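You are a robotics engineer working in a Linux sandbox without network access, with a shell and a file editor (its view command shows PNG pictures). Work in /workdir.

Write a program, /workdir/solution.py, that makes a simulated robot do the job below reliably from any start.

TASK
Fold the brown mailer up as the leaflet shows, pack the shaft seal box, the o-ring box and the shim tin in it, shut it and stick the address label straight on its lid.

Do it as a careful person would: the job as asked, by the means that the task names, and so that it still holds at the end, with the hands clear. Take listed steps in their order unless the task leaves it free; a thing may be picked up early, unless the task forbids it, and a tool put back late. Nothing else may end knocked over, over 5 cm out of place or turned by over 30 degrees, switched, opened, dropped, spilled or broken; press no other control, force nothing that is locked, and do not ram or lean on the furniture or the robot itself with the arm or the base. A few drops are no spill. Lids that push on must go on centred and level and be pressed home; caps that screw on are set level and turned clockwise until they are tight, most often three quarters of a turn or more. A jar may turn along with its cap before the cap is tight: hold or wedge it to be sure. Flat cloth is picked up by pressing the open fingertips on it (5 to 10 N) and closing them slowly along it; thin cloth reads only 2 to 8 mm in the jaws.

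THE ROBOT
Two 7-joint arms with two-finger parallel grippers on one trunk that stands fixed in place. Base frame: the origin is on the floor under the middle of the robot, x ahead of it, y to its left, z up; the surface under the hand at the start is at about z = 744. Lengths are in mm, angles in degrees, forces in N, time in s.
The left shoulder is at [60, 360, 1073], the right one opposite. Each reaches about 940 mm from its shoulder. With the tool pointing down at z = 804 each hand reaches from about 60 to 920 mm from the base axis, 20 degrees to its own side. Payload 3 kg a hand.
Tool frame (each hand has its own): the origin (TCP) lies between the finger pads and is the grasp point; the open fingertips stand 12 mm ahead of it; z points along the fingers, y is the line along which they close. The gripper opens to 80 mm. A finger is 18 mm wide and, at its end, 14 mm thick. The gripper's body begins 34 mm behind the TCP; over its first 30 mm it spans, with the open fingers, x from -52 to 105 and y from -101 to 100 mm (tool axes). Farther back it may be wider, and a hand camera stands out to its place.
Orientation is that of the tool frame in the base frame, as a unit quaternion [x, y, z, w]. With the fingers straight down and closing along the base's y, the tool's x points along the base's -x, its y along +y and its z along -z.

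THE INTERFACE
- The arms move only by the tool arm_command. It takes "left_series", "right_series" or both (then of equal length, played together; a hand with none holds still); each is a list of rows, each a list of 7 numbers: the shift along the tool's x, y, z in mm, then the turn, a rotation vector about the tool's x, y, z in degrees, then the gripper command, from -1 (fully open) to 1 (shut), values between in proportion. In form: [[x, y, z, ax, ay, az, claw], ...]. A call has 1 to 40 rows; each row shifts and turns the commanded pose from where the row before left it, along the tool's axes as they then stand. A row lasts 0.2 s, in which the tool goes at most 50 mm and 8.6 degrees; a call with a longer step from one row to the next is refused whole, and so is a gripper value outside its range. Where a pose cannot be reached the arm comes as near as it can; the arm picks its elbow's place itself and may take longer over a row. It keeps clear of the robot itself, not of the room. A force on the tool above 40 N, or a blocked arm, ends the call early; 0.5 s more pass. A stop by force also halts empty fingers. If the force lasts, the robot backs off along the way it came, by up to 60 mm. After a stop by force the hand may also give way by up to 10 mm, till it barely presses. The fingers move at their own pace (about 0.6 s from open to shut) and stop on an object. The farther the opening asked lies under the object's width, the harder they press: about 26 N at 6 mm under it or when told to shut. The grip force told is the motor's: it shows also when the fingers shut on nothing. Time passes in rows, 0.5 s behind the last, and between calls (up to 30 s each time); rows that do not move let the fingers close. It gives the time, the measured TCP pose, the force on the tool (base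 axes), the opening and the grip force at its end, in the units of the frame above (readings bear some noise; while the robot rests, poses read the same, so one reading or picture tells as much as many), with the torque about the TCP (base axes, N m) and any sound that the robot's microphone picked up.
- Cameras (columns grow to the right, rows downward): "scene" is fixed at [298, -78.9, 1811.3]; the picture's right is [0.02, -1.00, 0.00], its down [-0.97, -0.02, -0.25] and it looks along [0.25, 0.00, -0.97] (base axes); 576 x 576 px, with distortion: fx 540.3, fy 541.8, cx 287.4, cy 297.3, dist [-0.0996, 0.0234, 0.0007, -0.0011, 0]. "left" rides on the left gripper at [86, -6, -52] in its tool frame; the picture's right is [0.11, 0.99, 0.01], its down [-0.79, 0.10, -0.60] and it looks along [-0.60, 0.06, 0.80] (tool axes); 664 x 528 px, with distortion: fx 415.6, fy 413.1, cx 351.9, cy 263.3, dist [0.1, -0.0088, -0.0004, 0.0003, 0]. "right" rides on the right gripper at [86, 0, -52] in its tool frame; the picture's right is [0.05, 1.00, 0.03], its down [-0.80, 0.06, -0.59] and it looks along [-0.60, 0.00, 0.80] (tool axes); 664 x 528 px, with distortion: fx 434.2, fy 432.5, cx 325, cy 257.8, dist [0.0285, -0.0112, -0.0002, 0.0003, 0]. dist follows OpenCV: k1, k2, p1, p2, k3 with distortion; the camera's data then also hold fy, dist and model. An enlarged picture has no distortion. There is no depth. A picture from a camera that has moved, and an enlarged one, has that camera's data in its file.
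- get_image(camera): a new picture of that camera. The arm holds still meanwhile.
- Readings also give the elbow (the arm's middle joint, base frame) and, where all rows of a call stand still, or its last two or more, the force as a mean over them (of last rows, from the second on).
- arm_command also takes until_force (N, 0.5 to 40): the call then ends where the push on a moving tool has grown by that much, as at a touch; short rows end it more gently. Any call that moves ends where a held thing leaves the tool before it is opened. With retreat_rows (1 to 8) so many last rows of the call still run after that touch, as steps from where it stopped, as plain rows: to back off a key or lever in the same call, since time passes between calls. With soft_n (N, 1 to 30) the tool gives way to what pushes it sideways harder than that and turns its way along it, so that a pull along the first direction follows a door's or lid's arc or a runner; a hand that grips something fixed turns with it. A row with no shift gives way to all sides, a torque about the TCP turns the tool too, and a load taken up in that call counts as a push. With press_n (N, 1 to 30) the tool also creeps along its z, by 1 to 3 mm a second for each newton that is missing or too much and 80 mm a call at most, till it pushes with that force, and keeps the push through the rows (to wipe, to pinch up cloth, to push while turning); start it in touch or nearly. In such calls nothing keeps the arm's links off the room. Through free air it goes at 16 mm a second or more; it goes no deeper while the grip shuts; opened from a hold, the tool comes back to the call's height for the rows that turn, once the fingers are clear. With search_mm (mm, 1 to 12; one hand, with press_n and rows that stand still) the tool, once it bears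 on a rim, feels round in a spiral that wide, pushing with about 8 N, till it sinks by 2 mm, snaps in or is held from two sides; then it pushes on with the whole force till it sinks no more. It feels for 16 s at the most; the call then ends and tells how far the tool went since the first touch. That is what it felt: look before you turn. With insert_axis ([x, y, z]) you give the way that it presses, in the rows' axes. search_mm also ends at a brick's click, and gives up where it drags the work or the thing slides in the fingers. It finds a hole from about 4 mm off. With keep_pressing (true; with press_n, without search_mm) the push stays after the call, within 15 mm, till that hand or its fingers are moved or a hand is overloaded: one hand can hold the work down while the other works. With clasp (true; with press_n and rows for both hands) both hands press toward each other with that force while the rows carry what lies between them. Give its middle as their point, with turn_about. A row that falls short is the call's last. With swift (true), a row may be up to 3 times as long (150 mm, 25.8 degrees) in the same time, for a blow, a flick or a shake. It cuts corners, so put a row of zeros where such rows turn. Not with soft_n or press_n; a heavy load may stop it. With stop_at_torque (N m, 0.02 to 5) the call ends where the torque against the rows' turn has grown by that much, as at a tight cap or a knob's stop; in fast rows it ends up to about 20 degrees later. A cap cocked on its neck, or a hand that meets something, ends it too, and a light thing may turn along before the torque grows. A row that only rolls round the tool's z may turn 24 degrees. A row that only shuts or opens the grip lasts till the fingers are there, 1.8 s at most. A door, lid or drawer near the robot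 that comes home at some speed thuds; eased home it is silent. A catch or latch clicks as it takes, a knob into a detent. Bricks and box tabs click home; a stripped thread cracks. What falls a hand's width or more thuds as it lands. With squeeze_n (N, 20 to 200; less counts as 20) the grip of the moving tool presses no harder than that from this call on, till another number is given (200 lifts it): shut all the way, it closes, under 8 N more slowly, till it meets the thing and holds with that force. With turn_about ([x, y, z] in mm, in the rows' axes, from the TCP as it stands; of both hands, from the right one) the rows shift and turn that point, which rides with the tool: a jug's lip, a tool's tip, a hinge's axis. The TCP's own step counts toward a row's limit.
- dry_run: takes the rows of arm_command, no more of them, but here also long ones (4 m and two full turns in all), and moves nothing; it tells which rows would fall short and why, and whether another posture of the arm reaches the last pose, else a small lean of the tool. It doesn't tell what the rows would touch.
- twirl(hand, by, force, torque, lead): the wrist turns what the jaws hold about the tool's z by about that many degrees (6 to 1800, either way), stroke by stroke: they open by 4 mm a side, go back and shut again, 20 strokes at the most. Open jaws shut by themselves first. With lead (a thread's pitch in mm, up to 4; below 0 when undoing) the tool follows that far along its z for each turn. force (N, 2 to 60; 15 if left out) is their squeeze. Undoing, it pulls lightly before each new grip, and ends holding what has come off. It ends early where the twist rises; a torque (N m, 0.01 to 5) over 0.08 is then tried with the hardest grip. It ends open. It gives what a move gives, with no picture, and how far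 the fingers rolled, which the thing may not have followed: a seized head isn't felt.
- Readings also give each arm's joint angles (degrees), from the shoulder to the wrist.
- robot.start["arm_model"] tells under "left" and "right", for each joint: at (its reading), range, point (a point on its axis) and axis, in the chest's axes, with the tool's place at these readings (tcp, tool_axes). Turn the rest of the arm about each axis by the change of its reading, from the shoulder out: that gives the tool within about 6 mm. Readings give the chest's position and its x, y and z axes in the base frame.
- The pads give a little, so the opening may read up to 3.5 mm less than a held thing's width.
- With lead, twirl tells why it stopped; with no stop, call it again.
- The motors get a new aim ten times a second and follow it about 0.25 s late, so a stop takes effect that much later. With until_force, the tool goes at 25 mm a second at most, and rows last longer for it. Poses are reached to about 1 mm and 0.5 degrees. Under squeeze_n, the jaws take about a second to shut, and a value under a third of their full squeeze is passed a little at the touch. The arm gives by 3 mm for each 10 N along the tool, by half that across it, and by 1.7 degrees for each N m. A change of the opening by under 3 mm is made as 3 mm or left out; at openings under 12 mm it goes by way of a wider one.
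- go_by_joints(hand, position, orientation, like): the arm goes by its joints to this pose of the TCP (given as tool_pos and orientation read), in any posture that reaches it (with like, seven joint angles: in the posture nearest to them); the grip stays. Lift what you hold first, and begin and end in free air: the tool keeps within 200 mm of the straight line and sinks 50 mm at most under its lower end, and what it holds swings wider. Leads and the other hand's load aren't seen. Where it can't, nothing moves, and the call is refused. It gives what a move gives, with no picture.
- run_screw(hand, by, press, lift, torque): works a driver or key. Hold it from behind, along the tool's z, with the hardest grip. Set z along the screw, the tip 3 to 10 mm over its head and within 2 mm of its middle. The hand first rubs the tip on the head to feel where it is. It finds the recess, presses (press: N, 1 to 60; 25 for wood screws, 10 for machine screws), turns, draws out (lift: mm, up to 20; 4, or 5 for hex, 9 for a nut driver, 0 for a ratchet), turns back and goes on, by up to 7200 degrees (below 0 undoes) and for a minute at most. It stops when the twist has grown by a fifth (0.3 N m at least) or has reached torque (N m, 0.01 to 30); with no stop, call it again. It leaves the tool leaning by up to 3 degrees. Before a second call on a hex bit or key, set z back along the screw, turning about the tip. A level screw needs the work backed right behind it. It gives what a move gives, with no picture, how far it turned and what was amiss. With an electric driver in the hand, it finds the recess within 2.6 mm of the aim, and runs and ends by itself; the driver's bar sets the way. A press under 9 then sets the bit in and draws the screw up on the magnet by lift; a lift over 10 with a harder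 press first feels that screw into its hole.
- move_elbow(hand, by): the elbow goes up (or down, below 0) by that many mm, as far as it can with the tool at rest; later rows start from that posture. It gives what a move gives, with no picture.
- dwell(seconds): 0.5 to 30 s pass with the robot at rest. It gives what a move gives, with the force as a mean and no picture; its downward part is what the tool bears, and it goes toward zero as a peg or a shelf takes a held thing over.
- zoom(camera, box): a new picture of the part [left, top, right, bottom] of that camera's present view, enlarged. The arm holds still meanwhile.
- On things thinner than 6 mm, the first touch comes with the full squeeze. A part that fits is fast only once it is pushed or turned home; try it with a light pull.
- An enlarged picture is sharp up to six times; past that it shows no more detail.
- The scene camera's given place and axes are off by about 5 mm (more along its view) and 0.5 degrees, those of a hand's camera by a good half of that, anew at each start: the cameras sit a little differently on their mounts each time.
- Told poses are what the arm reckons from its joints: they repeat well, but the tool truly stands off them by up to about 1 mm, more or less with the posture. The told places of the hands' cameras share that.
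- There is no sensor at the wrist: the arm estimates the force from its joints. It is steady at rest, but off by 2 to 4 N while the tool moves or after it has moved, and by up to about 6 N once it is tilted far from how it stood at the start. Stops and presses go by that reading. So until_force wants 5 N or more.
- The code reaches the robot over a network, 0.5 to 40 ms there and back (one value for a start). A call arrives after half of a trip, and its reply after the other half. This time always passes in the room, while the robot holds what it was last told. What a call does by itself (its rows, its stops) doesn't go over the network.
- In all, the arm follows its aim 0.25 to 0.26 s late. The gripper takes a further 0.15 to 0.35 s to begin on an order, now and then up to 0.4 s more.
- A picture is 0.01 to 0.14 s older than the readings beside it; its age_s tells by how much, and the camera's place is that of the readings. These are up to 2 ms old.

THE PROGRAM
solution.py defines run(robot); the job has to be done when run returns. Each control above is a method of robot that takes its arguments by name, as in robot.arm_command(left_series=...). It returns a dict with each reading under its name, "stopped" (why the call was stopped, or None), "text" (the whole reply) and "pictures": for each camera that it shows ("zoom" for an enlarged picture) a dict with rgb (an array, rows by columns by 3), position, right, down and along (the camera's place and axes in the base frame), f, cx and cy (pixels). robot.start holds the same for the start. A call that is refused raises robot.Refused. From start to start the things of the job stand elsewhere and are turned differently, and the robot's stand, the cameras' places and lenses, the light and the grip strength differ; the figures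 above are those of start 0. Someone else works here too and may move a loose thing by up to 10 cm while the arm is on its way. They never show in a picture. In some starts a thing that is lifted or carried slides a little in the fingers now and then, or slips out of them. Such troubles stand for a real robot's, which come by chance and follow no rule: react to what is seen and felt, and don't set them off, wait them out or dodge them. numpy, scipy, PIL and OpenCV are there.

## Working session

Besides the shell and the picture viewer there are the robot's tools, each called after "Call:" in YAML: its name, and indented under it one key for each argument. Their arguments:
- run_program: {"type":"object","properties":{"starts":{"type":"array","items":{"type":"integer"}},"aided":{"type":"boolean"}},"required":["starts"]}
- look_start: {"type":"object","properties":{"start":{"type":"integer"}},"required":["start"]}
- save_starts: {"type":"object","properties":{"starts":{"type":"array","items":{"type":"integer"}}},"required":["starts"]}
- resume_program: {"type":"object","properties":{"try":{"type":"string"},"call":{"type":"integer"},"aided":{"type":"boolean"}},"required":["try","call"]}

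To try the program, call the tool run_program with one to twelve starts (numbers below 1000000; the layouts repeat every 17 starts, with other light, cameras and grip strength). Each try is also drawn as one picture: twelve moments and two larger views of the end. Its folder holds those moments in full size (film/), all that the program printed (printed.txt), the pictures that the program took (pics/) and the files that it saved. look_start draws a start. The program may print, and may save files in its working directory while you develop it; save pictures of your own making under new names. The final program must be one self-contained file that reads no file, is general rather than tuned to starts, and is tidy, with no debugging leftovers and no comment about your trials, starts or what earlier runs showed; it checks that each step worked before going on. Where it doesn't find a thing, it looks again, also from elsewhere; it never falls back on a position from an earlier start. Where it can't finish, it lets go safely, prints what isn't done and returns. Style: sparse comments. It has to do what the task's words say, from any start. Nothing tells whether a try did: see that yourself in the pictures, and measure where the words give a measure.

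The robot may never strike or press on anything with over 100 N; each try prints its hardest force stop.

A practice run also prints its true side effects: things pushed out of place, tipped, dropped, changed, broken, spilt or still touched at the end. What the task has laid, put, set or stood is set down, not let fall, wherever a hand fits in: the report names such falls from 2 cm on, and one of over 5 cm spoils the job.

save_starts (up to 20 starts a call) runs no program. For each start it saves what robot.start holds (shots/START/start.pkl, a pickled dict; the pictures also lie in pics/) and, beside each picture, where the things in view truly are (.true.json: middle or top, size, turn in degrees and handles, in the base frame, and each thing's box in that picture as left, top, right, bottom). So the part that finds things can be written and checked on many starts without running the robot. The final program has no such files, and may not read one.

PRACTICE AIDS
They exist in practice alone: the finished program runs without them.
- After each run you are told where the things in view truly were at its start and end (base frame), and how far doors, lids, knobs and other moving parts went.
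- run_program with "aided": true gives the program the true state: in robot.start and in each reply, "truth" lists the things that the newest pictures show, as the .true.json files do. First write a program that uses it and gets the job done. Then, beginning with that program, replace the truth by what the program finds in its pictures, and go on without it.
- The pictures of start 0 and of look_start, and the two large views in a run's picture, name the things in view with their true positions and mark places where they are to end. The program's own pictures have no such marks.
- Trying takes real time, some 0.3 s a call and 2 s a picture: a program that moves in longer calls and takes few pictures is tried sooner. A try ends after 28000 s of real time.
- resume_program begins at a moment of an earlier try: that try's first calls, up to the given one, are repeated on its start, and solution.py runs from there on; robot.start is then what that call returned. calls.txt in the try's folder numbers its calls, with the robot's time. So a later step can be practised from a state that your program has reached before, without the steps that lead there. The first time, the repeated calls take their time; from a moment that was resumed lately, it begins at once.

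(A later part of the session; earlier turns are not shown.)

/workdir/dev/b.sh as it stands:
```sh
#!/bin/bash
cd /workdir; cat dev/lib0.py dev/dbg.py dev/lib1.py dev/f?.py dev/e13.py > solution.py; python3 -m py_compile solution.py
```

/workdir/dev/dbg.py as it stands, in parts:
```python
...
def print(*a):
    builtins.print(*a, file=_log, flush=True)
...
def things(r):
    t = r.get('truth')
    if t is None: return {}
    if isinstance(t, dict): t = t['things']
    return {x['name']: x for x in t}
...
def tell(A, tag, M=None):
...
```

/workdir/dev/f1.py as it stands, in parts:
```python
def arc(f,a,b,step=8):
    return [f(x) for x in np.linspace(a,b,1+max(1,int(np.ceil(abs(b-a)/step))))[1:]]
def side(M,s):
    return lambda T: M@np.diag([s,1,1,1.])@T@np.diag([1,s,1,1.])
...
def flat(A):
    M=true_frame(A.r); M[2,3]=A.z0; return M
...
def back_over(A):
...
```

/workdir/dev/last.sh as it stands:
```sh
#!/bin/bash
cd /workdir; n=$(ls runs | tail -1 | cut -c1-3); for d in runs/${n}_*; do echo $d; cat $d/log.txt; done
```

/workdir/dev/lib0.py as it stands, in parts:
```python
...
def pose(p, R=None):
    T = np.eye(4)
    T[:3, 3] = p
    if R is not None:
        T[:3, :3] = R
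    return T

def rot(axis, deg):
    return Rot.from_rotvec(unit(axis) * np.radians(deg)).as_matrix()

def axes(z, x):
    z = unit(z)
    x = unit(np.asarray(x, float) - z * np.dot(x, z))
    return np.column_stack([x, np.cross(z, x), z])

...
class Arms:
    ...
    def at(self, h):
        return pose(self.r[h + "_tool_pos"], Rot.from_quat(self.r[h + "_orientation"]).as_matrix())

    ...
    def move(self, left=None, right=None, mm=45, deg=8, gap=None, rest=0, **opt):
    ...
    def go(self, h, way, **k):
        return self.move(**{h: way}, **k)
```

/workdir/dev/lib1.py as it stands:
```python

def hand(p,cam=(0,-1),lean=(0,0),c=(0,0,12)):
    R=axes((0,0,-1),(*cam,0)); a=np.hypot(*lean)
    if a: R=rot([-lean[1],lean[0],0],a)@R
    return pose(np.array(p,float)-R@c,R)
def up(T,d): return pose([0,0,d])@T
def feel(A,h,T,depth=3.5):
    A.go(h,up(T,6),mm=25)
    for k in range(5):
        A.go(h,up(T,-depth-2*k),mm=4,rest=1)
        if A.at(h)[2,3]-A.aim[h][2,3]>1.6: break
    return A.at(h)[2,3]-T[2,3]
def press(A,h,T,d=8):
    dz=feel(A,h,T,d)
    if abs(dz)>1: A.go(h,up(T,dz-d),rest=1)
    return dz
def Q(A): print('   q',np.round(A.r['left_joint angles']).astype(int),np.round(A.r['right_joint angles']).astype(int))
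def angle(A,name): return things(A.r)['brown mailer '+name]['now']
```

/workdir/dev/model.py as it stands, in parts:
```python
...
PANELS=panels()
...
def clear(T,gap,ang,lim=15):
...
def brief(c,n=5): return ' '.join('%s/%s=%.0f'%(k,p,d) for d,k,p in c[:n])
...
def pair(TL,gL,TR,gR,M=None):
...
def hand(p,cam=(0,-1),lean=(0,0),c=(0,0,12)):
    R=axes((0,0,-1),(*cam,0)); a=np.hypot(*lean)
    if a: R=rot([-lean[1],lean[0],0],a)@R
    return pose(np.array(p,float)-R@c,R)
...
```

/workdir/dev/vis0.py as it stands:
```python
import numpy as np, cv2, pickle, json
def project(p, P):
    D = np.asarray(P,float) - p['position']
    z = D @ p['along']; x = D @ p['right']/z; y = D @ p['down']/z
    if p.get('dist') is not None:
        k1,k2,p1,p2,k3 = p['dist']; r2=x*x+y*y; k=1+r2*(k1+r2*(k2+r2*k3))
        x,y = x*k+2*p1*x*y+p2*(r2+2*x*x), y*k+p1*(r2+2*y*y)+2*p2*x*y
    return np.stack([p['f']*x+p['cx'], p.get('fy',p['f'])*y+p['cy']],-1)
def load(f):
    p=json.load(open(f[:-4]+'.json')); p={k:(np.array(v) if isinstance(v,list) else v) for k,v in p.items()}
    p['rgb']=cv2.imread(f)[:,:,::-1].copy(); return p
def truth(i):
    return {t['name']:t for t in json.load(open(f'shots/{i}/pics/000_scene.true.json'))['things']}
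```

Call:
resume_program:
  try: "033_start14"
  call: 48
  aided: true

```text
start 14: the program ran to its end; ended at 121 s after 13 calls; force stops 1, the hardest at 40 N; side effects: none; picture: runs/034_start14/film.png
truly, at the start (base frame, mm): brown mailer middle [509.0, -57.0, 746.0], turned -81.0 degrees; shaft seal box middle [648.0, 323.0, 754.0], turned 12.0 degrees; brown mailer inside top [512.0, -56.0, 747.0], turned -81.0 degrees; o-ring box middle [796.0, 110.0, 752.0], turned 170.0 degrees; shim tin middle [636.0, 228.0, 753.0], turned 161.0 degrees; address label middle [618.0, -300.0, 819.0], turned -106.0 degrees; label feeder middle [656.0, -311.0, 782.0], turned -106.0 degrees; brown mailer right inner wall middle [539.0, -249.0, 746.0], turned to 0.0 degrees (shut 90.0, open 0.0); brown mailer right wall top middle [533.0, -215.0, 746.0], turned to 0.0 degrees (shut 90.0, open 0.0); brown mailer right outer wall middle [528.0, -180.0, 746.0], turned to -0.0 degrees (shut 90.0, open 0.0); brown mailer right back ear middle [615.0, -158.0, 746.0], turned to 0.0 degrees (shut 90.0, open 0.0); brown mailer right front ear middle [439.0, -186.0, 746.0], turned to -0.0 degrees (shut 90.0, open 0.0); brown mailer right lid wing middle [703.0, -133.0, 746.0], turned to 0.0 degrees (shut 90.0, open 0.0); brown mailer back wall middle [598.0, -43.0, 746.0], turned to -0.0 degrees (shut 90.0, open 0.0); brown mailer left inner wall middle [478.0, 135.0, 746.0], turned to 0.0 degrees (shut 90.0, open 0.0); brown mailer front wall middle [419.0, -71.0, 746.0], turned to 0.0 degrees (shut 90.0, open 0.0)
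truly, at the end (base frame, mm): brown mailer middle [438.0, 10.0, 746.0], turned -106.0 degrees; shaft seal box middle [648.0, 323.0, 754.0], turned 12.0 degrees; brown mailer inside top [442.0, 9.0, 747.0], turned -106.0 degrees; o-ring box middle [797.0, 114.0, 752.0], turned 170.0 degrees; shim tin middle [636.0, 228.0, 753.0], turned 161.0 degrees; address label middle [618.0, -300.0, 819.0], turned -106.0 degrees; brown mailer left lid wing middle [553.0, 88.0, 863.0], turned to -2.9 degrees (shut 90.0, open 0.0); brown mailer tuck flap middle [537.0, -17.0, 946.0], turned to 1.2 degrees (shut 90.0, open 0.0); brown mailer left inner wall middle [490.0, 197.0, 746.0], turned to 0.0 degrees (shut 90.0, open 0.0); brown mailer left wall top middle [481.0, 164.0, 746.0], turned to -0.0 degrees (shut 90.0, open 0.0); brown mailer left back ear middle [535.0, 104.0, 774.0], turned to 0.1 degrees (shut 90.0, open 0.0); brown mailer left outer wall middle [472.0, 131.0, 746.0], turned to 0.0 degrees (shut 90.0, open 0.0); brown mailer left front ear middle [402.0, 141.0, 774.0], turned to -1.1 degrees (shut 90.0, open 0.0); brown mailer lid middle [524.0, -13.0, 862.0], turned to 8.7 degrees (shut 90.0, open 0.0); brown mailer back wall middle [505.0, -8.0, 776.0], turned to 71.6 degrees (shut 90.0, open 0.0); brown mailer right lid wing middle [495.0, -115.0, 863.0], turned to 1.4 degrees (shut 90.0, open 0.0)
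truly, parts that move: brown mailer right inner wall turns from 90 (shut) to 0 (open) degrees: 0 at the start, 0 to 0 on the way, 0 at the end; brown mailer right wall top turns from 90 (shut) to 0 (open) degrees: 0 at the start, 0 to 0 on the way, 0 at the end; brown mailer right outer wall turns from 90 (shut) to 0 (open) degrees: -0 at the start, -0 to 0.1 on the way, 0.1 at the end; brown mailer right back ear turns from 90 (shut) to 0 (open) degrees: 0 at the start, 0 to 0.1 on the way, 0.1 at the end; brown mailer right front ear turns from 90 (shut) to 0 (open) degrees: -0 at the start, -0 to -0 on the way, 0 at the end; brown mailer right lid wing turns from 90 (shut) to 0 (open) degrees: 0 at the start, 0 to 5.8 on the way, 1.4 at the end; brown mailer back wall turns from 90 (shut) to 0 (open) degrees: -0 at the start, -0 to 111.2 on the way, 71.6 at the end; brown mailer left inner wall turns from 90 (shut) to 0 (open) degrees: 0 at the start, 0 to 0.2 on the way, 0 at the end
```

```bash
cd /workdir && dev/last.sh
```

```text
runs/034_start14
press t96 M[524 -8 746] y-84 t0 | l[-190.7 0.6 1.4] f[-8 -9 37] g80 r[97.5 148.8 182.5] f[-1 0 1] g80 | lid=8 tuck=-1 wR=1
under t98 M[524 -8 746] y-84 t0 | l[-190.6 0.6 1.4] f[-7 -9 36] g80 r[45.4 203.4 116.5] f[-2 -2 0] g80 | B=35 lid=8 tuck=-1 wR=1
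   q [-12  32  27 136 -43  20 -31] [  8  49  22  79  -8  52 -68]
STOP stopped in row 2 (left hand): the force on the tool passed its limit at 40 N (the readings are from after the stop); the commanded pose is now the measured one
a60 t99 M[523 -8 746] y-84 t0 | l[-190.4 -0.3 2. ] f[-1 -1 0] g80 r[46.2 203.6 118.4] f[0 -2 2] g80 | B=35 lid=8 tuck=-1 wR=1
a90 t101 M[461 9 747] y-101 t1 | l[-191.1 0.7 1.7] f[-1 -1 1] g80 r[44.8 19.1 216.3] f[0 1 0] g80 | B=62 lid=13 tuck=1 Lo=1 wR=1
a120 t103 M[450 12 746] y-105 t0 | l[-191.1 0.6 1.9] f[-1 -2 2] g80 r[44.5 -90.4 188.1] f[0 -1 1] g80 | lid=17 tuck=2 wR=1
a140 t105 M[447 11 746] y-106 t0 | l[-191. 0.4 1.9] f[-1 -2 4] g80 r[44.3 -148.2 139.7] f[-1 1 1] g80 | lid=19 tuck=1 wL=-2 wR=1
a150 t106 M[447 11 746] y-107 t0 | l[-191.1 0.6 1.7] f[-1 -2 3] g80 r[44.6 -170.6 109. ] f[-2 0 1] g80 | lid=18 tuck=1 eLF=-1 wL=-3 wR=1
a155 t107 M[447 11 746] y-107 t0 | l[-190.9 0.6 1.8] f[-2 -3 6] g80 r[44.4 -179.3 91.8] f[0 0 2] g80 | lid=16 tuck=1 eLF=-1 wL=-3 wR=1
   q [-12  31  28 136 -43  20 -32] [  7   4  38 158  22  14 -72]
held t115 M[447 11 746] y-107 t0 | l[-190.9 0.5 1.8] f[0 -1 2] g80 r[44.4 -179.3 92. ] f[0 0 2] g80 | lid=16 tuck=1 eLF=-1 wL=-3 wR=1
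off t119 M[441 10 746] y-106 t0 | l[-190.9 0.8 1.7] f[0 -2 3] g80 r[43.8 78.3 208.3] f[-1 -1 0] g80 | F=70 B=111 lid=12 tuck=1 eLF=-1
off t122 M[438 10 746] y-106 t0 | l[-190.2 1.3 101.2] f[-2 -1 0] g80 r[43.5 78.7 267.5] f[-1 -1 0] g80 | B=72 lid=9 tuck=1 eLF=-1 wL=-3 wR=1
```

```bash
cd /workdir && cat >> dev/lib1.py <<'EOF'
def free(A,h,d=40):
    A.go(h,up(A.aim[h],d),rest=2); A.aim[h]=A.at(h)
EOF
cat > dev/e13.py <<'EOF'
def run(robot):
    A = Arms(robot); A.z0=745.8; free(A,'left')
    back_over(A)
EOF
dev/b.sh
```

```text
(no output)
```

Call:
resume_program:
  try: "033_start14"
  call: 48
  aided: true

```text
start 14: the program ran to its end; ended at 123 s after 14 calls; force stops 0; side effects: none; picture: runs/035_start14/film.png
truly, at the start (base frame, mm): brown mailer middle [509.0, -57.0, 746.0], turned -81.0 degrees; shaft seal box middle [648.0, 323.0, 754.0], turned 12.0 degrees; brown mailer inside top [512.0, -56.0, 747.0], turned -81.0 degrees; o-ring box middle [796.0, 110.0, 752.0], turned 170.0 degrees; shim tin middle [636.0, 228.0, 753.0], turned 161.0 degrees; address label middle [618.0, -300.0, 819.0], turned -106.0 degrees; label feeder middle [656.0, -311.0, 782.0], turned -106.0 degrees; brown mailer right inner wall middle [539.0, -249.0, 746.0], turned to 0.0 degrees (shut 90.0, open 0.0); brown mailer right wall top middle [533.0, -215.0, 746.0], turned to 0.0 degrees (shut 90.0, open 0.0); brown mailer right outer wall middle [528.0, -180.0, 746.0], turned to -0.0 degrees (shut 90.0, open 0.0); brown mailer right back ear middle [615.0, -158.0, 746.0], turned to 0.0 degrees (shut 90.0, open 0.0); brown mailer right front ear middle [439.0, -186.0, 746.0], turned to -0.0 degrees (shut 90.0, open 0.0); brown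 mailer right lid wing middle [703.0, -133.0, 746.0], turned to 0.0 degrees (shut 90.0, open 0.0); brown mailer back wall middle [598.0, -43.0, 746.0], turned to -0.0 degrees (shut 90.0, open 0.0); brown mailer left inner wall middle [478.0, 135.0, 746.0], turned to 0.0 degrees (shut 90.0, open 0.0); brown mailer front wall middle [419.0, -71.0, 746.0], turned to 0.0 degrees (shut 90.0, open 0.0)
truly, at the end (base frame, mm): brown mailer middle [523.0, -8.0, 746.0], turned -84.0 degrees; shaft seal box middle [648.0, 323.0, 754.0], turned 12.0 degrees; brown mailer inside top [527.0, -8.0, 747.0], turned -84.0 degrees; o-ring box middle [797.0, 114.0, 752.0], turned 170.0 degrees; shim tin middle [636.0, 228.0, 753.0], turned 161.0 degrees; address label middle [618.0, -300.0, 819.0], turned -106.0 degrees; brown mailer tuck flap middle [587.0, -1.0, 950.0], turned to 1.5 degrees (shut 90.0, open 0.0); brown mailer left lid wing middle [579.0, 104.0, 866.0], turned to -0.0 degrees (shut 90.0, open 0.0); brown mailer left inner wall middle [503.0, 185.0, 746.0], turned to 0.2 degrees (shut 90.0, open 0.0); brown mailer left wall top middle [506.0, 151.0, 746.0], turned to -0.2 degrees (shut 90.0, open 0.0); brown mailer left back ear middle [575.0, 114.0, 775.0], turned to -1.2 degrees (shut 90.0, open 0.0); brown mailer left outer wall middle [510.0, 116.0, 746.0], turned to 0.0 degrees (shut 90.0, open 0.0); brown mailer left front ear middle [444.0, 100.0, 775.0], turned to 0.0 degrees (shut 90.0, open 0.0); brown mailer lid middle [590.0, -1.0, 865.0], turned to 12.0 degrees (shut 90.0, open 0.0); brown mailer right lid wing middle [601.0, -106.0, 866.0], turned to 1.4 degrees (shut 90.0, open 0.0); brown mailer back wall middle [587.0, -1.0, 777.0], turned to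 80.0 degrees (shut 90.0, open 0.0)
truly, parts that move: brown mailer right inner wall turns from 90 (shut) to 0 (open) degrees: 0 at the start, 0 to 0 on the way, 0 at the end; brown mailer right wall top turns from 90 (shut) to 0 (open) degrees: 0 at the start, 0 to 0 on the way, 0 at the end; brown mailer right outer wall turns from 90 (shut) to 0 (open) degrees: -0 at the start, -0 to 0.1 on the way, 0.1 at the end; brown mailer right back ear turns from 90 (shut) to 0 (open) degrees: 0 at the start, 0 to 0.1 on the way, 0.1 at the end; brown mailer right front ear turns from 90 (shut) to 0 (open) degrees: -0 at the start, -0 to -0 on the way, 0 at the end; brown mailer right lid wing turns from 90 (shut) to 0 (open) degrees: 0 at the start, 0 to 1.4 on the way, 1.4 at the end; brown mailer back wall turns from 90 (shut) to 0 (open) degrees: -0 at the start, -0 to 80.1 on the way, 80 at the end; brown mailer left inner wall turns from 90 (shut) to 0 (open) degrees: 0 at the start, 0 to 0.2 on the way, 0.2 at the end
```

```bash
cd /workdir && dev/last.sh
```

```text
runs/035_start14
press t97 M[523 -8 746] y-84 t0 | l[-189.7 0.4 1.7] f[-3 -6 18] g80 r[97.6 149.3 182.6] f[-1 -1 1] g80 | F=74 lid=8 tuck=-1 wR=1
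under t99 M[523 -8 746] y-84 t0 | l[-189.6 0.4 1.7] f[-4 -4 18] g80 r[45.2 204.4 115.4] f[-1 -1 0] g80 | B=35 lid=8 tuck=-1 wR=1
   q [ -9  31  25 136 -40  20 -33] [  8  49  22  78  -9  52 -68]
a60 t101 M[523 -8 746] y-84 t0 | l[-189.6 0.4 1.7] f[-4 -4 18] g80 r[44.9 128.4 189.2] f[-1 1 1] g80 | B=55 lid=11 wR=1
a90 t103 M[523 -8 746] y-84 t0 | l[-189.6 0.4 1.7] f[-4 -4 18] g80 r[44.5 19.1 218.2] f[-1 0 0] g80 | F=74 B=79 lid=15 tuck=1 wR=1
a120 t105 M[523 -8 746] y-84 t0 | l[-189.6 0.5 1.7] f[-3 -3 17] g80 r[44.3 -90.1 190. ] f[0 1 0] g80 | F=74 lid=17 tuck=1 wR=1
a140 t106 M[523 -8 746] y-84 t0 | l[-189.6 0.5 1.7] f[-3 -4 18] g80 r[44.4 -148.2 140.4] f[1 -1 1] g80 | F=74 lid=17 tuck=1 wR=1
a150 t108 M[523 -8 746] y-84 t0 | l[-189.6 0.5 1.7] f[-4 -4 18] g80 r[44.2 -170.3 109.5] f[0 0 2] g80 | F=74 lid=21 tuck=2 eLB=-1 wR=1
a155 t109 M[523 -8 746] y-84 t0 | l[-189.5 0.5 1.7] f[-3 -3 17] g80 r[44.5 -179.1 93. ] f[1 -1 0] g80 | F=74 lid=25 tuck=3 eLB=-2 wR=1
   q [ -9  31  25 136 -40  20 -33] [  8   4  38 158  22  14 -72]
held t117 M[523 -8 746] y-84 t0 | l[-189.5 0.5 1.7] f[-4 -3 18] g80 r[44.5 -179. 93.2] f[0 -1 0] g80 | F=74 lid=25 tuck=3 eLB=-3 wR=1
off t121 M[523 -8 746] y-84 t0 | l[-189.5 0.5 1.7] f[-3 -3 18] g80 r[44.2 79.1 209.7] f[-1 0 0] g80 | F=74 B=80 lid=12 tuck=2 eLB=-1 wR=1
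off t123 M[523 -8 746] y-84 t0 | l[-189.8 1.3 102.6] f[0 -1 0] g80 r[43.4 79. 269.5] f[-1 -2 1] g80 | F=74 B=80 lid=12 tuck=2 eLB=-1 wR=1
```

```bash
cd /workdir && ls runs/035_start14/film; tail -1 runs/035_start14/calls.txt; python3 -c "
import cv2; im=cv2.imread('runs/035_start14/film.png'); print(im.shape)"
```

```text
00_88s.png
01_88s.png
02_96s.png
03_96s.png
04_101s.png
05_101s.png
06_107s.png
07_107s.png
08_117s.png
09_117s.png
10_123s.png
11_123s.png
62 123.3 s arm_command
(1000, 1280, 3)
```

View /workdir/runs/035_start14/film.png

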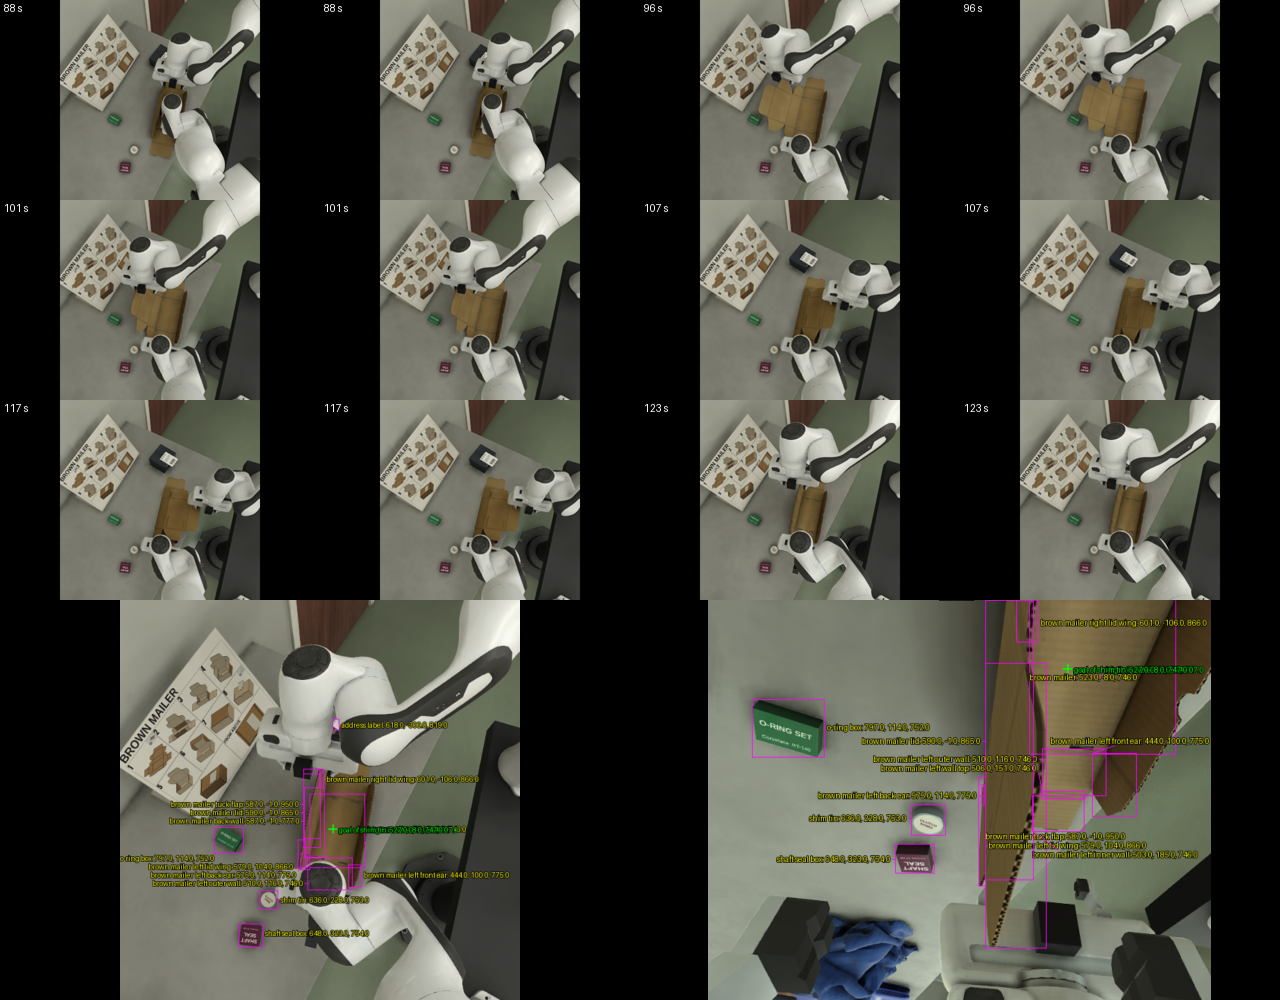

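```bash
cd /workdir && cat > dev/f2.py <<'EOF'
def wall_frame(t,a):
    """x along the crease, y up the wall, z its inner normal"""
    u=np.array([0,t*np.cos(np.radians(a)),np.sin(np.radians(a))]); n=np.array([0,-t*u[2],t*u[1]])
    return np.array([0,59.*t,0]),u,n
def ear_pose(t,a,e,r=40,h=36,off=0):
    o,u,n=wall_frame(t,a); X=np.array([1.,0,0]); c,s=np.cos(np.radians(e)),np.sin(np.radians(e))
    d=c*X+s*n; m=s*X-c*n
    if t<0: R=hand((0,0,0),(0,-1),(5,-np.interp(e,[0,90],[90-a,0])))[:3,:3]
    else:
        yaw=np.radians(np.interp(e,[0,85],[15,90])); cam=np.array([np.cos(yaw),-np.sin(yaw)])
        R=hand((0,0,0),cam,np.interp(e,[0,60,110,150],[20,16,14,20])*cam+[np.interp(e,[0,40,90],[0,8,5]),0])[:3,:3]
    p=o+89.7*X+r*d+h*u+m*(1.5+off+9*abs(m@R[:,0])+7*abs(m@R[:,1]))
    return pose(p-R@[0,47,12],R)
def wall_grip(X,a=90,r=48,out=10):
    o,u,n=wall_frame(-1,a)
    return pose(o+[X,0,0]+r*u,axes(-u,(np.sign(X),0,0))@rot([0,1,0],-out))
EOF
cat > tmp/t1.py <<'EOF'
import sys; sys.path.insert(0,'dev')
from model import *
exec(open('dev/f2.py').read())
M0=pose([510,0,745],rot([0,0,1],-90))
H=wall_grip(-60)
ang=dict(front=90,back=80,lid=12)
print(brief(clear(H,3,ang)))
for t,n in ((-1,'fearR'),(1,'bearR')):
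    for e in (0,30,60,90,120,150):
        ang[n]=e; T=ear_pose(t,ang['front' if t<0 else 'back'],e)
        print(e,T[:3,3],brief(clear(T,80,ang),4),'|',pair(H,3,T,80,M0))
    ang[n]=85
EOF
python3 tmp/t1.py
```

```text
f+/front=0 f-/front=-0 body/front=14
0 [177.6 -69.5  43.9] f+/fearR=-1 | hands bbox/body=92 arms=136 qL[ 16  24  19 141   5  11 -61] qR[ 16  17  10 152  10  10  15]
30 [178.6 -50.1  43.9] f+/fearR=-2 | hands bbox/body=93 arms=137 qL[ 16  24  19 141   5  11 -61] qR[ 15  18   9 149   9  11  15]
60 [168.  -30.4  43.9] f+/fearR=-2 | hands bbox/body=83 arms=128 qL[ 16  24  19 141   5  11 -61] qR[ 16  20   8 145   7  13  16]
90 [146.  -19.   43.9] f+/fearR=-4 | hands bbox/body=61 arms=109 qL[ 16  24  19 141   5  11 -61] qR[ 18  22   8 141   6  15  19]
120 [128.  -18.3  43.9] f+/fearR=-2 | hands bbox/body=45 arms=94 qL[ 16  24  19 141   5  11 -61] qR[ 19  23   8 139   5  16  22]
150 [109.3 -27.9  43.9] f+/fearR=-1 | hands bbox/body=27 arms=78 qL[ 16  24  19 141   5  11 -61] qR[ 22  23   8 139   4  15  25]
0 [145.8 119.2  45. ] f+/bearR=-8 body/wingR=-6 f+/wingR=13 | hands bbox/body=134 arms=159 qL[ 16  24  19 141   5  11 -61] qR[ -3  37  22 120  16  16 -76]
30 [163.7  86.8  45.4] f+/bearR=-6 body/wingR=8 | hands bbox/body=117 arms=161 qL[ 16  24  19 141   5  11 -61] qR[-12  35  30 131   7   1 -45]
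60 [163.5  51.1  46.9] f+/bearR=-4 bbox/wingR=7 | hands bbox/body=94 arms=139 qL[ 16  24  19 141   5  11 -61] qR[  2  29  17 139   2  -5  -7]
90 [146.1  23.3  49.9] f+/bearR=-3 bbox/wingR=5 | hands bbox/body=65 arms=114 qL[ 16  24  19 141   5  11 -61] qR[ 30  25  -4 141   1  -2  25]
120 [127.4  22.9  49.9] f+/bearR=0 bbox/wingR=5 | hands bbox/body=48 arms=99 qL[ 16  24  19 141   5  11 -61] qR[ 34  26  -7 140   1  -2  27]
150 [108.7  32.4  47.9] bbox/wingR=0 f+/bearR=2 cam/front=7 cam/fearR=9 | hands bbox/body=36 arms=87 qL[ 16  24  19 141   5  11 -61] qR[ 42  29 -12 138   7  -7  26]
```

```bash
cd /workdir && python3 - <<'EOF'
s=open('dev/f2.py').read()
s=s.replace("np.interp(e,[0,85],[15,90])","np.interp(e,[0,85,150],[5,90,98])").replace("[20,16,14,20])*cam+[np.interp(e,[0,40,90],[0,8,5]),0]","[24,18,18,23])*cam+[np.interp(e,[0,40,90],[0,8,8]),0]")
s+='''
def ears(A,s):
    w,h=('right','left')[::s]
    M=flat(A); S=side(M,s); F=angle(A,'front wall') if 'brown mailer front wall' in things(A.r) else 76; B=80
    A.move(**{h:[S(hand((-200,-70,160),(-1,0))),S(wall_grip(-60,F,110))],w:[S(hand((200,-70,max(160,A.aim[w][2,3]-A.z0-12)),(1,-1))),S(ear_pose(-1,90,0,h=100,off=28))]},gap={h:40,w:80})
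    A.go(h,S(wall_grip(-60,F))); A.go(h,A.aim[h],gap=0,rest=2); tell(A,'pinch',M)
    A.go(h,arc(lambda a:S(wall_grip(-60,a)),F,90)+[up(S(wall_grip(-60)),-4)],mm=5,rest=1); tell(A,'held',M)
    for t,a in ((-1,90),(1,B)):
        f=lambda e,**k:S(ear_pose(t,a,e,**k))
        if t>0: A.go(w,[S(hand((260,20,100),(1,-1))),pose(M[:3,0]*s*70)@f(0,off=16)])
        A.go(w,f(0,off=16)); e0=0
        for e in (45,90,120,150):
            A.go(w,arc(f,e0,e,10),mm=12,rest=1); tell(A,'e%d'%e,M); e0=e
        A.r=A.robot.dwell(seconds=2.5)
        A.go(w,arc(f,150,75,12)+[pose(M[:3,0]*s*20)@f(75),pose(M[:3,0]*s*40+[0,0,50])@f(75)]); tell(A,'off',M)
    A.go(h,arc(lambda a:S(wall_grip(-60,a)),90,F+2)); A.go(h,A.aim[h],gap=40,rest=1); A.go(h,S(wall_grip(-60,F,110))); tell(A,'free',M)
'''
open('dev/f2.py','w').write(s)
EOF
python3 tmp/t1.py | tail -6 | cut -c1-130
cat > dev/e13.py <<'EOF'
def run(robot):
    A = Arms(robot); A.z0=745.8
    ears(A,1); ears(A,-1)
EOF
dev/b.sh
```

```text
0 [138.7 120.   45. ] f+/bearR=-7 body/wingR=-0 | hands bbox/body=140 arms=161 qL[ 16  24  19 141   5  11 -61] qR[ -5  38  24 118 
30 [159.7  89.3  45.7] f+/bearR=-6 body/wingR=11 | hands bbox/body=116 arms=172 qL[ 16  24  19 141   5  11 -61] qR[-19  38  36 131
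60 [162.5  53.   46. ] f+/bearR=-4 bbox/wingR=6 | hands bbox/body=96 arms=139 qL[ 16  24  19 141   5  11 -61] qR[ -4  31  22 139  
90 [146.6  22.7  47.3] f+/bearR=-2 bbox/wingR=8 | hands bbox/body=67 arms=117 qL[ 16  24  19 141   5  11 -61] qR[ 25  26   1 143  
120 [126.9  19.4  47.3] f+/bearR=0 bbox/wingR=11 | hands bbox/body=49 arms=99 qL[ 16  24  19 141   5  11 -61] qR[ 35  27  -5 142  
150 [108.   26.   45.3] f+/bearR=1 cam/front=8 bbox/wingR=8 cam/fearR=9 | hands bbox/body=36 arms=83 qL[ 16  24  19 141   5  11 -6
```

Call:
resume_program:
  try: "035_start14"
  call: 62
  aided: true

```text
start 14: the program ran to its end; ended at 204 s after 44 calls; force stops 5, the hardest at 82 N; side effects: none; picture: runs/036_start14/film.png
truly, at the start (base frame, mm): brown mailer middle [509.0, -57.0, 746.0], turned -81.0 degrees; shaft seal box middle [648.0, 323.0, 754.0], turned 12.0 degrees; brown mailer inside top [512.0, -56.0, 747.0], turned -81.0 degrees; o-ring box middle [796.0, 110.0, 752.0], turned 170.0 degrees; shim tin middle [636.0, 228.0, 753.0], turned 161.0 degrees; address label middle [618.0, -300.0, 819.0], turned -106.0 degrees; label feeder middle [656.0, -311.0, 782.0], turned -106.0 degrees; brown mailer right inner wall middle [539.0, -249.0, 746.0], turned to 0.0 degrees (shut 90.0, open 0.0); brown mailer right wall top middle [533.0, -215.0, 746.0], turned to 0.0 degrees (shut 90.0, open 0.0); brown mailer right outer wall middle [528.0, -180.0, 746.0], turned to -0.0 degrees (shut 90.0, open 0.0); brown mailer right back ear middle [615.0, -158.0, 746.0], turned to 0.0 degrees (shut 90.0, open 0.0); brown mailer right front ear middle [439.0, -186.0, 746.0], turned to -0.0 degrees (shut 90.0, open 0.0); brown mailer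 right lid wing middle [703.0, -133.0, 746.0], turned to 0.0 degrees (shut 90.0, open 0.0); brown mailer back wall middle [598.0, -43.0, 746.0], turned to -0.0 degrees (shut 90.0, open 0.0); brown mailer left inner wall middle [478.0, 135.0, 746.0], turned to 0.0 degrees (shut 90.0, open 0.0); brown mailer front wall middle [419.0, -71.0, 746.0], turned to 0.0 degrees (shut 90.0, open 0.0)
truly, at the end (base frame, mm): brown mailer middle [524.0, -9.0, 746.0], turned -84.0 degrees; shaft seal box middle [648.0, 323.0, 754.0], turned 12.0 degrees; brown mailer inside top [528.0, -9.0, 747.0], turned -84.0 degrees; o-ring box middle [797.0, 114.0, 752.0], turned 170.0 degrees; shim tin middle [636.0, 228.0, 753.0], turned 161.0 degrees; address label middle [618.0, -299.0, 820.0], turned -106.0 degrees; brown mailer right front ear middle [492.0, -106.0, 782.0], turned to 83.7 degrees (shut 90.0, open 0.0); brown mailer front wall middle [457.0, -16.0, 776.0], turned to 74.9 degrees (shut 90.0, open 0.0); brown mailer left inner wall middle [504.0, 184.0, 746.0], turned to 0.2 degrees (shut 90.0, open 0.0); brown mailer left lid wing middle [596.0, 104.0, 864.0], turned to -0.0 degrees (shut 90.0, open 0.0); brown mailer left wall top middle [507.0, 150.0, 746.0], turned to -0.2 degrees (shut 90.0, open 0.0); brown mailer left back ear middle [557.0, 89.0, 782.0], turned to 81.7 degrees (shut 90.0, open 0.0); brown mailer left outer wall middle [511.0, 115.0, 746.0], turned to 0.3 degrees (shut 90.0, open 0.0); brown mailer left front ear middle [473.0, 78.0, 782.0], turned to 85.5 degrees (shut 90.0, open 0.0); brown mailer right outer wall middle [537.0, -133.0, 746.0], turned to 0.3 degrees (shut 90.0, open 0.0); brown mailer right wall top middle [540.0, -168.0,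 746.0], turned to -0.0 degrees (shut 90.0, open 0.0)
truly, parts that move: brown mailer right inner wall turns from 90 (shut) to 0 (open) degrees: 0 at the start, 0 to 0 on the way, -0 at the end; brown mailer right wall top turns from 90 (shut) to 0 (open) degrees: 0 at the start, 0 to 0 on the way, -0 at the end; brown mailer right outer wall turns from 90 (shut) to 0 (open) degrees: -0 at the start, -0 to 0.3 on the way, 0.3 at the end; brown mailer right back ear turns from 90 (shut) to 0 (open) degrees: 0 at the start, -1.2 to 0.1 on the way, -1.2 at the end; brown mailer right front ear turns from 90 (shut) to 0 (open) degrees: -0 at the start, -0 to 148.6 on the way, 83.7 at the end; brown mailer right lid wing turns from 90 (shut) to 0 (open) degrees: 0 at the start, 0 to 1.4 on the way, 1.4 at the end; brown mailer back wall turns from 90 (shut) to 0 (open) degrees: -0 at the start, -0 to 82 on the way, 76.8 at the end; brown mailer left inner wall turns from 90 (shut) to 0 (open) degrees: 0 at the start, 0 to 0.2 on the way, 0.2 at the end
```

```bash
cd /workdir && dev/last.sh
```

```text
runs/036_start14
pinch t129 M[522 -8 746] y-84 t0 | l[-58.5 -69.3 34.9] f[-1 -2 -2] g3 r[176.9 -97. 95.6] f[0 0 0] g80 | F=75 B=79 eLB=-1
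held t131 M[522 -9 746] y-84 t0 | l[-58.1 -59.9 36.5] f[-3 -4 12] g3 r[176.9 -97.1 95.6] f[-1 0 0] g80 | F=90 B=78 eLB=-1
e45 t134 M[524 -8 746] y-83 t0 | l[-57.9 -59.1 36.5] f[-1 -1 11] g3 r[174.7 -39.2 31.6] f[-1 -2 0] g80 | F=90 B=78 eRF=42 eLB=-1 eRB=-1
e90 t135 M[524 -7 746] y-83 t0 | l[-58. -59. 36.5] f[-1 -2 11] g3 r[145.9 -17.8 31.9] f[1 -1 1] g80 | F=90 eRF=92 eLB=-1 eRB=-1 wR=1
e120 t137 M[523 -8 746] y-83 t0 | l[-58. -59.1 36.5] f[-2 -2 12] g3 r[127.8 -17.5 32.2] f[0 1 2] g80 | F=90 eRF=120 eLB=-1 eRB=-1 wR=1
e150 t138 M[523 -8 746] y-84 t0 | l[-58. -59.2 36.5] f[-2 -3 12] g3 r[109. -26.6 31.9] f[0 0 0] g80 | F=90 eRF=149 eLB=-1 eRB=-1 wR=1
off t144 M[523 -8 746] y-84 t0 | l[-58. -59.4 36.5] f[-1 -3 11] g3 r[197.7 -22.1 81.9] f[1 -2 -1] g80 | F=90 eRF=84 eLB=-1 eRB=-1 wR=1
STOP stopped in row 10 (right hand): the force on the tool passed its limit at 82 N (the readings are from after the stop); the commanded pose is now the measured one
STOP stopped in row 2 (right hand): the force on the tool passed its limit at 65 N (the readings are from after the stop); the commanded pose is now the measured one
STOP stopped in row 3 (right hand): the force on the tool passed its limit at 40 N (the readings are from after the stop); the commanded pose is now the measured one
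e45 t148 M[523 -9 746] y-84 t0 | l[-57.9 -59.1 36.5] f[-1 0 0] g3 r[231.1 74. 75.8] f[0 0 0] g80 | F=90 B=77 eLB=-1 eRB=-1 wR=1
STOP stopped in row 4 (right hand): the force on the tool passed its limit at 40 N (the readings are from after the stop); the commanded pose is now the measured one
e90 t149 M[523 -9 746] y-84 t0 | l[-57.8 -59.1 36.6] f[-1 -1 0] g3 r[216.5 78.3 75.5] f[-2 -1 2] g80 | F=90 B=76 eLB=-1 eRB=-1 wR=1
STOP stopped in row 6 (right hand): the force on the tool passed its limit at 41 N (the readings are from after the stop); the commanded pose is now the measured one
e120 t151 M[523 -8 746] y-84 t0 | l[-58.4 -58.9 36.5] f[-1 -1 0] g3 r[192.1 65.8 77.6] f[-1 0 0] g80 | F=90 eLB=-1 eRB=-1 wR=1
e150 t154 M[523 -8 746] y-84 t0 | l[-58.3 -59.3 37. ] f[0 -1 0] g3 r[106.5 30.2 34.9] f[-1 0 0] g80 | F=90 B=76 eRF=84 eRB=-1 wR=1
off t159 M[523 -9 746] y-84 t0 | l[-57.9 -59.1 36.9] f[-2 0 0] g3 r[195.3 39.3 84.7] f[-1 0 -1] g80 | F=90 eRF=84 eLB=-1 eRB=-1 wR=1
free t162 M[523 -9 746] y-84 t0 | l[-58. -85.5 94.9] f[0 0 -1] g40 r[195.2 39.4 84.7] f[-3 -1 0] g80 | F=75 eRF=84 eRB=-1 wR=1
pinch t169 M[523 -9 746] y-84 t0 | l[-176. -98.3 96.1] f[0 -1 2] g80 r[57.8 -68.8 36.6] f[-1 -1 0] g3 | F=75 B=75 eRF=84 eRB=-1
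held t170 M[523 -9 746] y-84 t0 | l[-176.1 -98.4 96.2] f[0 -1 2] g80 r[58. -58.8 37.8] f[-3 -1 12] g3 | F=90 B=74 eRF=84 eRB=-1
e45 t173 M[525 -9 746] y-85 t0 | l[-173.8 -40.7 31.9] f[-1 -2 0] g80 r[58. -57.9 37.8] f[0 -3 13] g3 | F=90 B=74 eLF=40 eRF=84 eLB=-1 eRB=-1
e90 t175 M[525 -9 746] y-85 t0 | l[-144.7 -19.5 32.4] f[-2 0 0] g80 r[58. -57.9 37.8] f[0 -3 13] g3 | F=90 eLF=93 eRF=84 eLB=-1 eRB=-1
e120 t176 M[524 -9 746] y-84 t0 | l[-127.1 -19. 32.3] f[-2 0 1] g80 r[58. -58.1 37.8] f[0 -4 13] g3 | F=90 eLF=122 eRF=84 eLB=-1 eRB=-1
e150 t178 M[524 -9 746] y-84 t0 | l[-108.7 -28.6 31.9] f[-1 0 0] g80 r[58. -58.2 37.7] f[0 -4 13] g3 | F=90 eLF=151 eRF=84 eLB=-1 eRB=-1
off t183 M[523 -9 746] y-84 t0 | l[-197.1 -23.6 81.4] f[0 0 0] g80 r[58. -58.1 37.7] f[0 -4 13] g3 | F=90 B=74 eLF=86 eRF=84 eLB=-1 eRB=-1
e45 t190 M[523 -8 746] y-84 t0 | l[-159.5 73.4 34.3] f[-2 0 0] g80 r[58.1 -58.2 37.6] f[-1 -3 14] g3 | F=91 eLF=86 eRF=84 eLB=42 eRB=-1
e90 t193 M[523 -9 746] y-84 t0 | l[-144.6 25.7 36.6] f[0 0 -2] g80 r[58.1 -58.1 37.5] f[0 -2 15] g3 | F=90 eLF=86 eRF=84 eLB=91 eRB=-1
e120 t194 M[524 -9 746] y-84 t0 | l[-125.3 23.1 37.1] f[-2 -2 0] g80 r[58.1 -58. 37.5] f[-2 -1 14] g3 | F=90 B=82 eLF=86 eRF=84 eLB=121
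e150 t195 M[524 -9 746] y-84 t0 | l[-107. 30.1 34.5] f[-2 -3 0] g80 r[58.1 -58. 37.5] f[-1 -1 13] g3 | F=90 B=78 eLF=86 eRF=84 eLB=146
off t201 M[524 -9 746] y-84 t0 | l[-195. 38.2 85. ] f[-1 -2 -2] g80 r[58.1 -58. 37.4] f[0 -1 12] g3 | F=90 eLF=86 eRF=84 eLB=82 eRB=-1
free t204 M[524 -9 746] y-84 t0 | l[-194.5 37.7 85.2] f[-1 -2 -1] g80 r[58.6 -84.8 95.7] f[0 -1 0] g40 | F=75 eLF=86 eRF=84 eLB=82 wR=1
```

```bash
cd /workdir && cat > tmp/t2.py <<'EOF'
import sys; sys.path.insert(0,'dev')
from model import *
from vis0 import *
import glob
ims=[]
for i in range(17):
    T={}
    for f in glob.glob(f'shots/{i}/pics/*.true.json'):
        for t in json.load(open(f))['things']: T[t['name']]=t
    p=load(f'shots/{i}/pics/000_scene.png'); z=T['brown mailer']['centre'][2]
    s=0.27; ys=np.arange(620,-560,-1/s); xs=np.arange(980,180,-1/s); Y,X=np.meshgrid(ys,xs)
    uv=project(p,np.stack([X,Y,0*X+z],-1)).astype(np.float32); im=cv2.remap(p['rgb'][...,::-1].copy(),uv[...,0],uv[...,1],1)
    px=lambda P:np.round(np.c_[(620-P[:,1])*s,(980-P[:,0])*s]).astype(np.int32)
    m=T['brown mailer']; M=pose(m['centre'],rot([0,0,1],m['yaw']))
    for n,v in PANELS.items():
        V=np.array(v[3]); cv2.polylines(im,[px(np.c_[V,0*V[:,0],1+0*V[:,0]]@M.T)],True,(0,80,160))
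    for n,c in (('shaft seal box',(255,0,255)),('o-ring box',(0,255,0)),('shim tin',(255,255,0)),('label feeder',(0,0,255)),('address label',(255,255,255))):
        if n in T:
            t=T[n]; V=np.array([(-1,-1),(1,-1),(1,1),(-1,1)])*np.array(t['size'][:2])/2
            cv2.polylines(im,[px(np.c_[V,0*V[:,0],1+0*V[:,0]]@pose(t['centre'],rot([0,0,1],t['yaw'])).T)],True,c,2)
    cv2.drawMarker(im,tuple(px(np.array([[500,0]]))[0].tolist()),(255,0,0),0,10,2); cv2.putText(im,str(i),(4,16),0,.6,(0,0,255),2)
    ims.append(im); f=T.get('label feeder'); print(i,m['centre'][:2],m['yaw'],f and (f['centre'][:2],f['yaw']))
ims.append(0*im)
cv2.imwrite('tmp/a.png',np.vstack([np.hstack(ims[r:r+5]+[0*im]*(5-len(ims[r:r+5]))) for r in range(0,18,5)]))
EOF
python3 tmp/t2.py
```

```text
0 [491.0, -153.0] -80.0 ([653.0, -391.0], -129.0)
1 [491.0, 109.0] -174.0 None
2 [507.0, 47.0] -101.0 ([711.0, -204.0], -50.0)
3 [557.0, -10.0] 43.0 None
4 [380.0, -17.0] -104.0 ([562.0, -339.0], -120.0)
5 [452.0, -5.0] -112.0 ([621.0, -275.0], -96.0)
6 [525.0, -54.0] -77.0 ([718.0, -278.0], -94.0)
7 [514.0, 74.0] -38.0 None
8 [427.0, 191.0] -91.0 ([496.0, -191.0], -78.0)
9 [428.0, 21.0] -133.0 ([592.0, -338.0], -131.0)
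10 [544.0, -34.0] -107.0 ([609.0, -333.0], -106.0)
11 [562.0, -6.0] -120.0 ([606.0, -312.0], -92.0)
12 [430.0, -71.0] -106.0 ([563.0, -410.0], -83.0)
13 [561.0, -80.0] -61.0 None
14 [509.0, -57.0] -81.0 ([656.0, -311.0], -106.0)
15 [474.0, 74.0] -68.0 ([676.0, -180.0], -94.0)
16 [581.0, 110.0] -67.0 None
```

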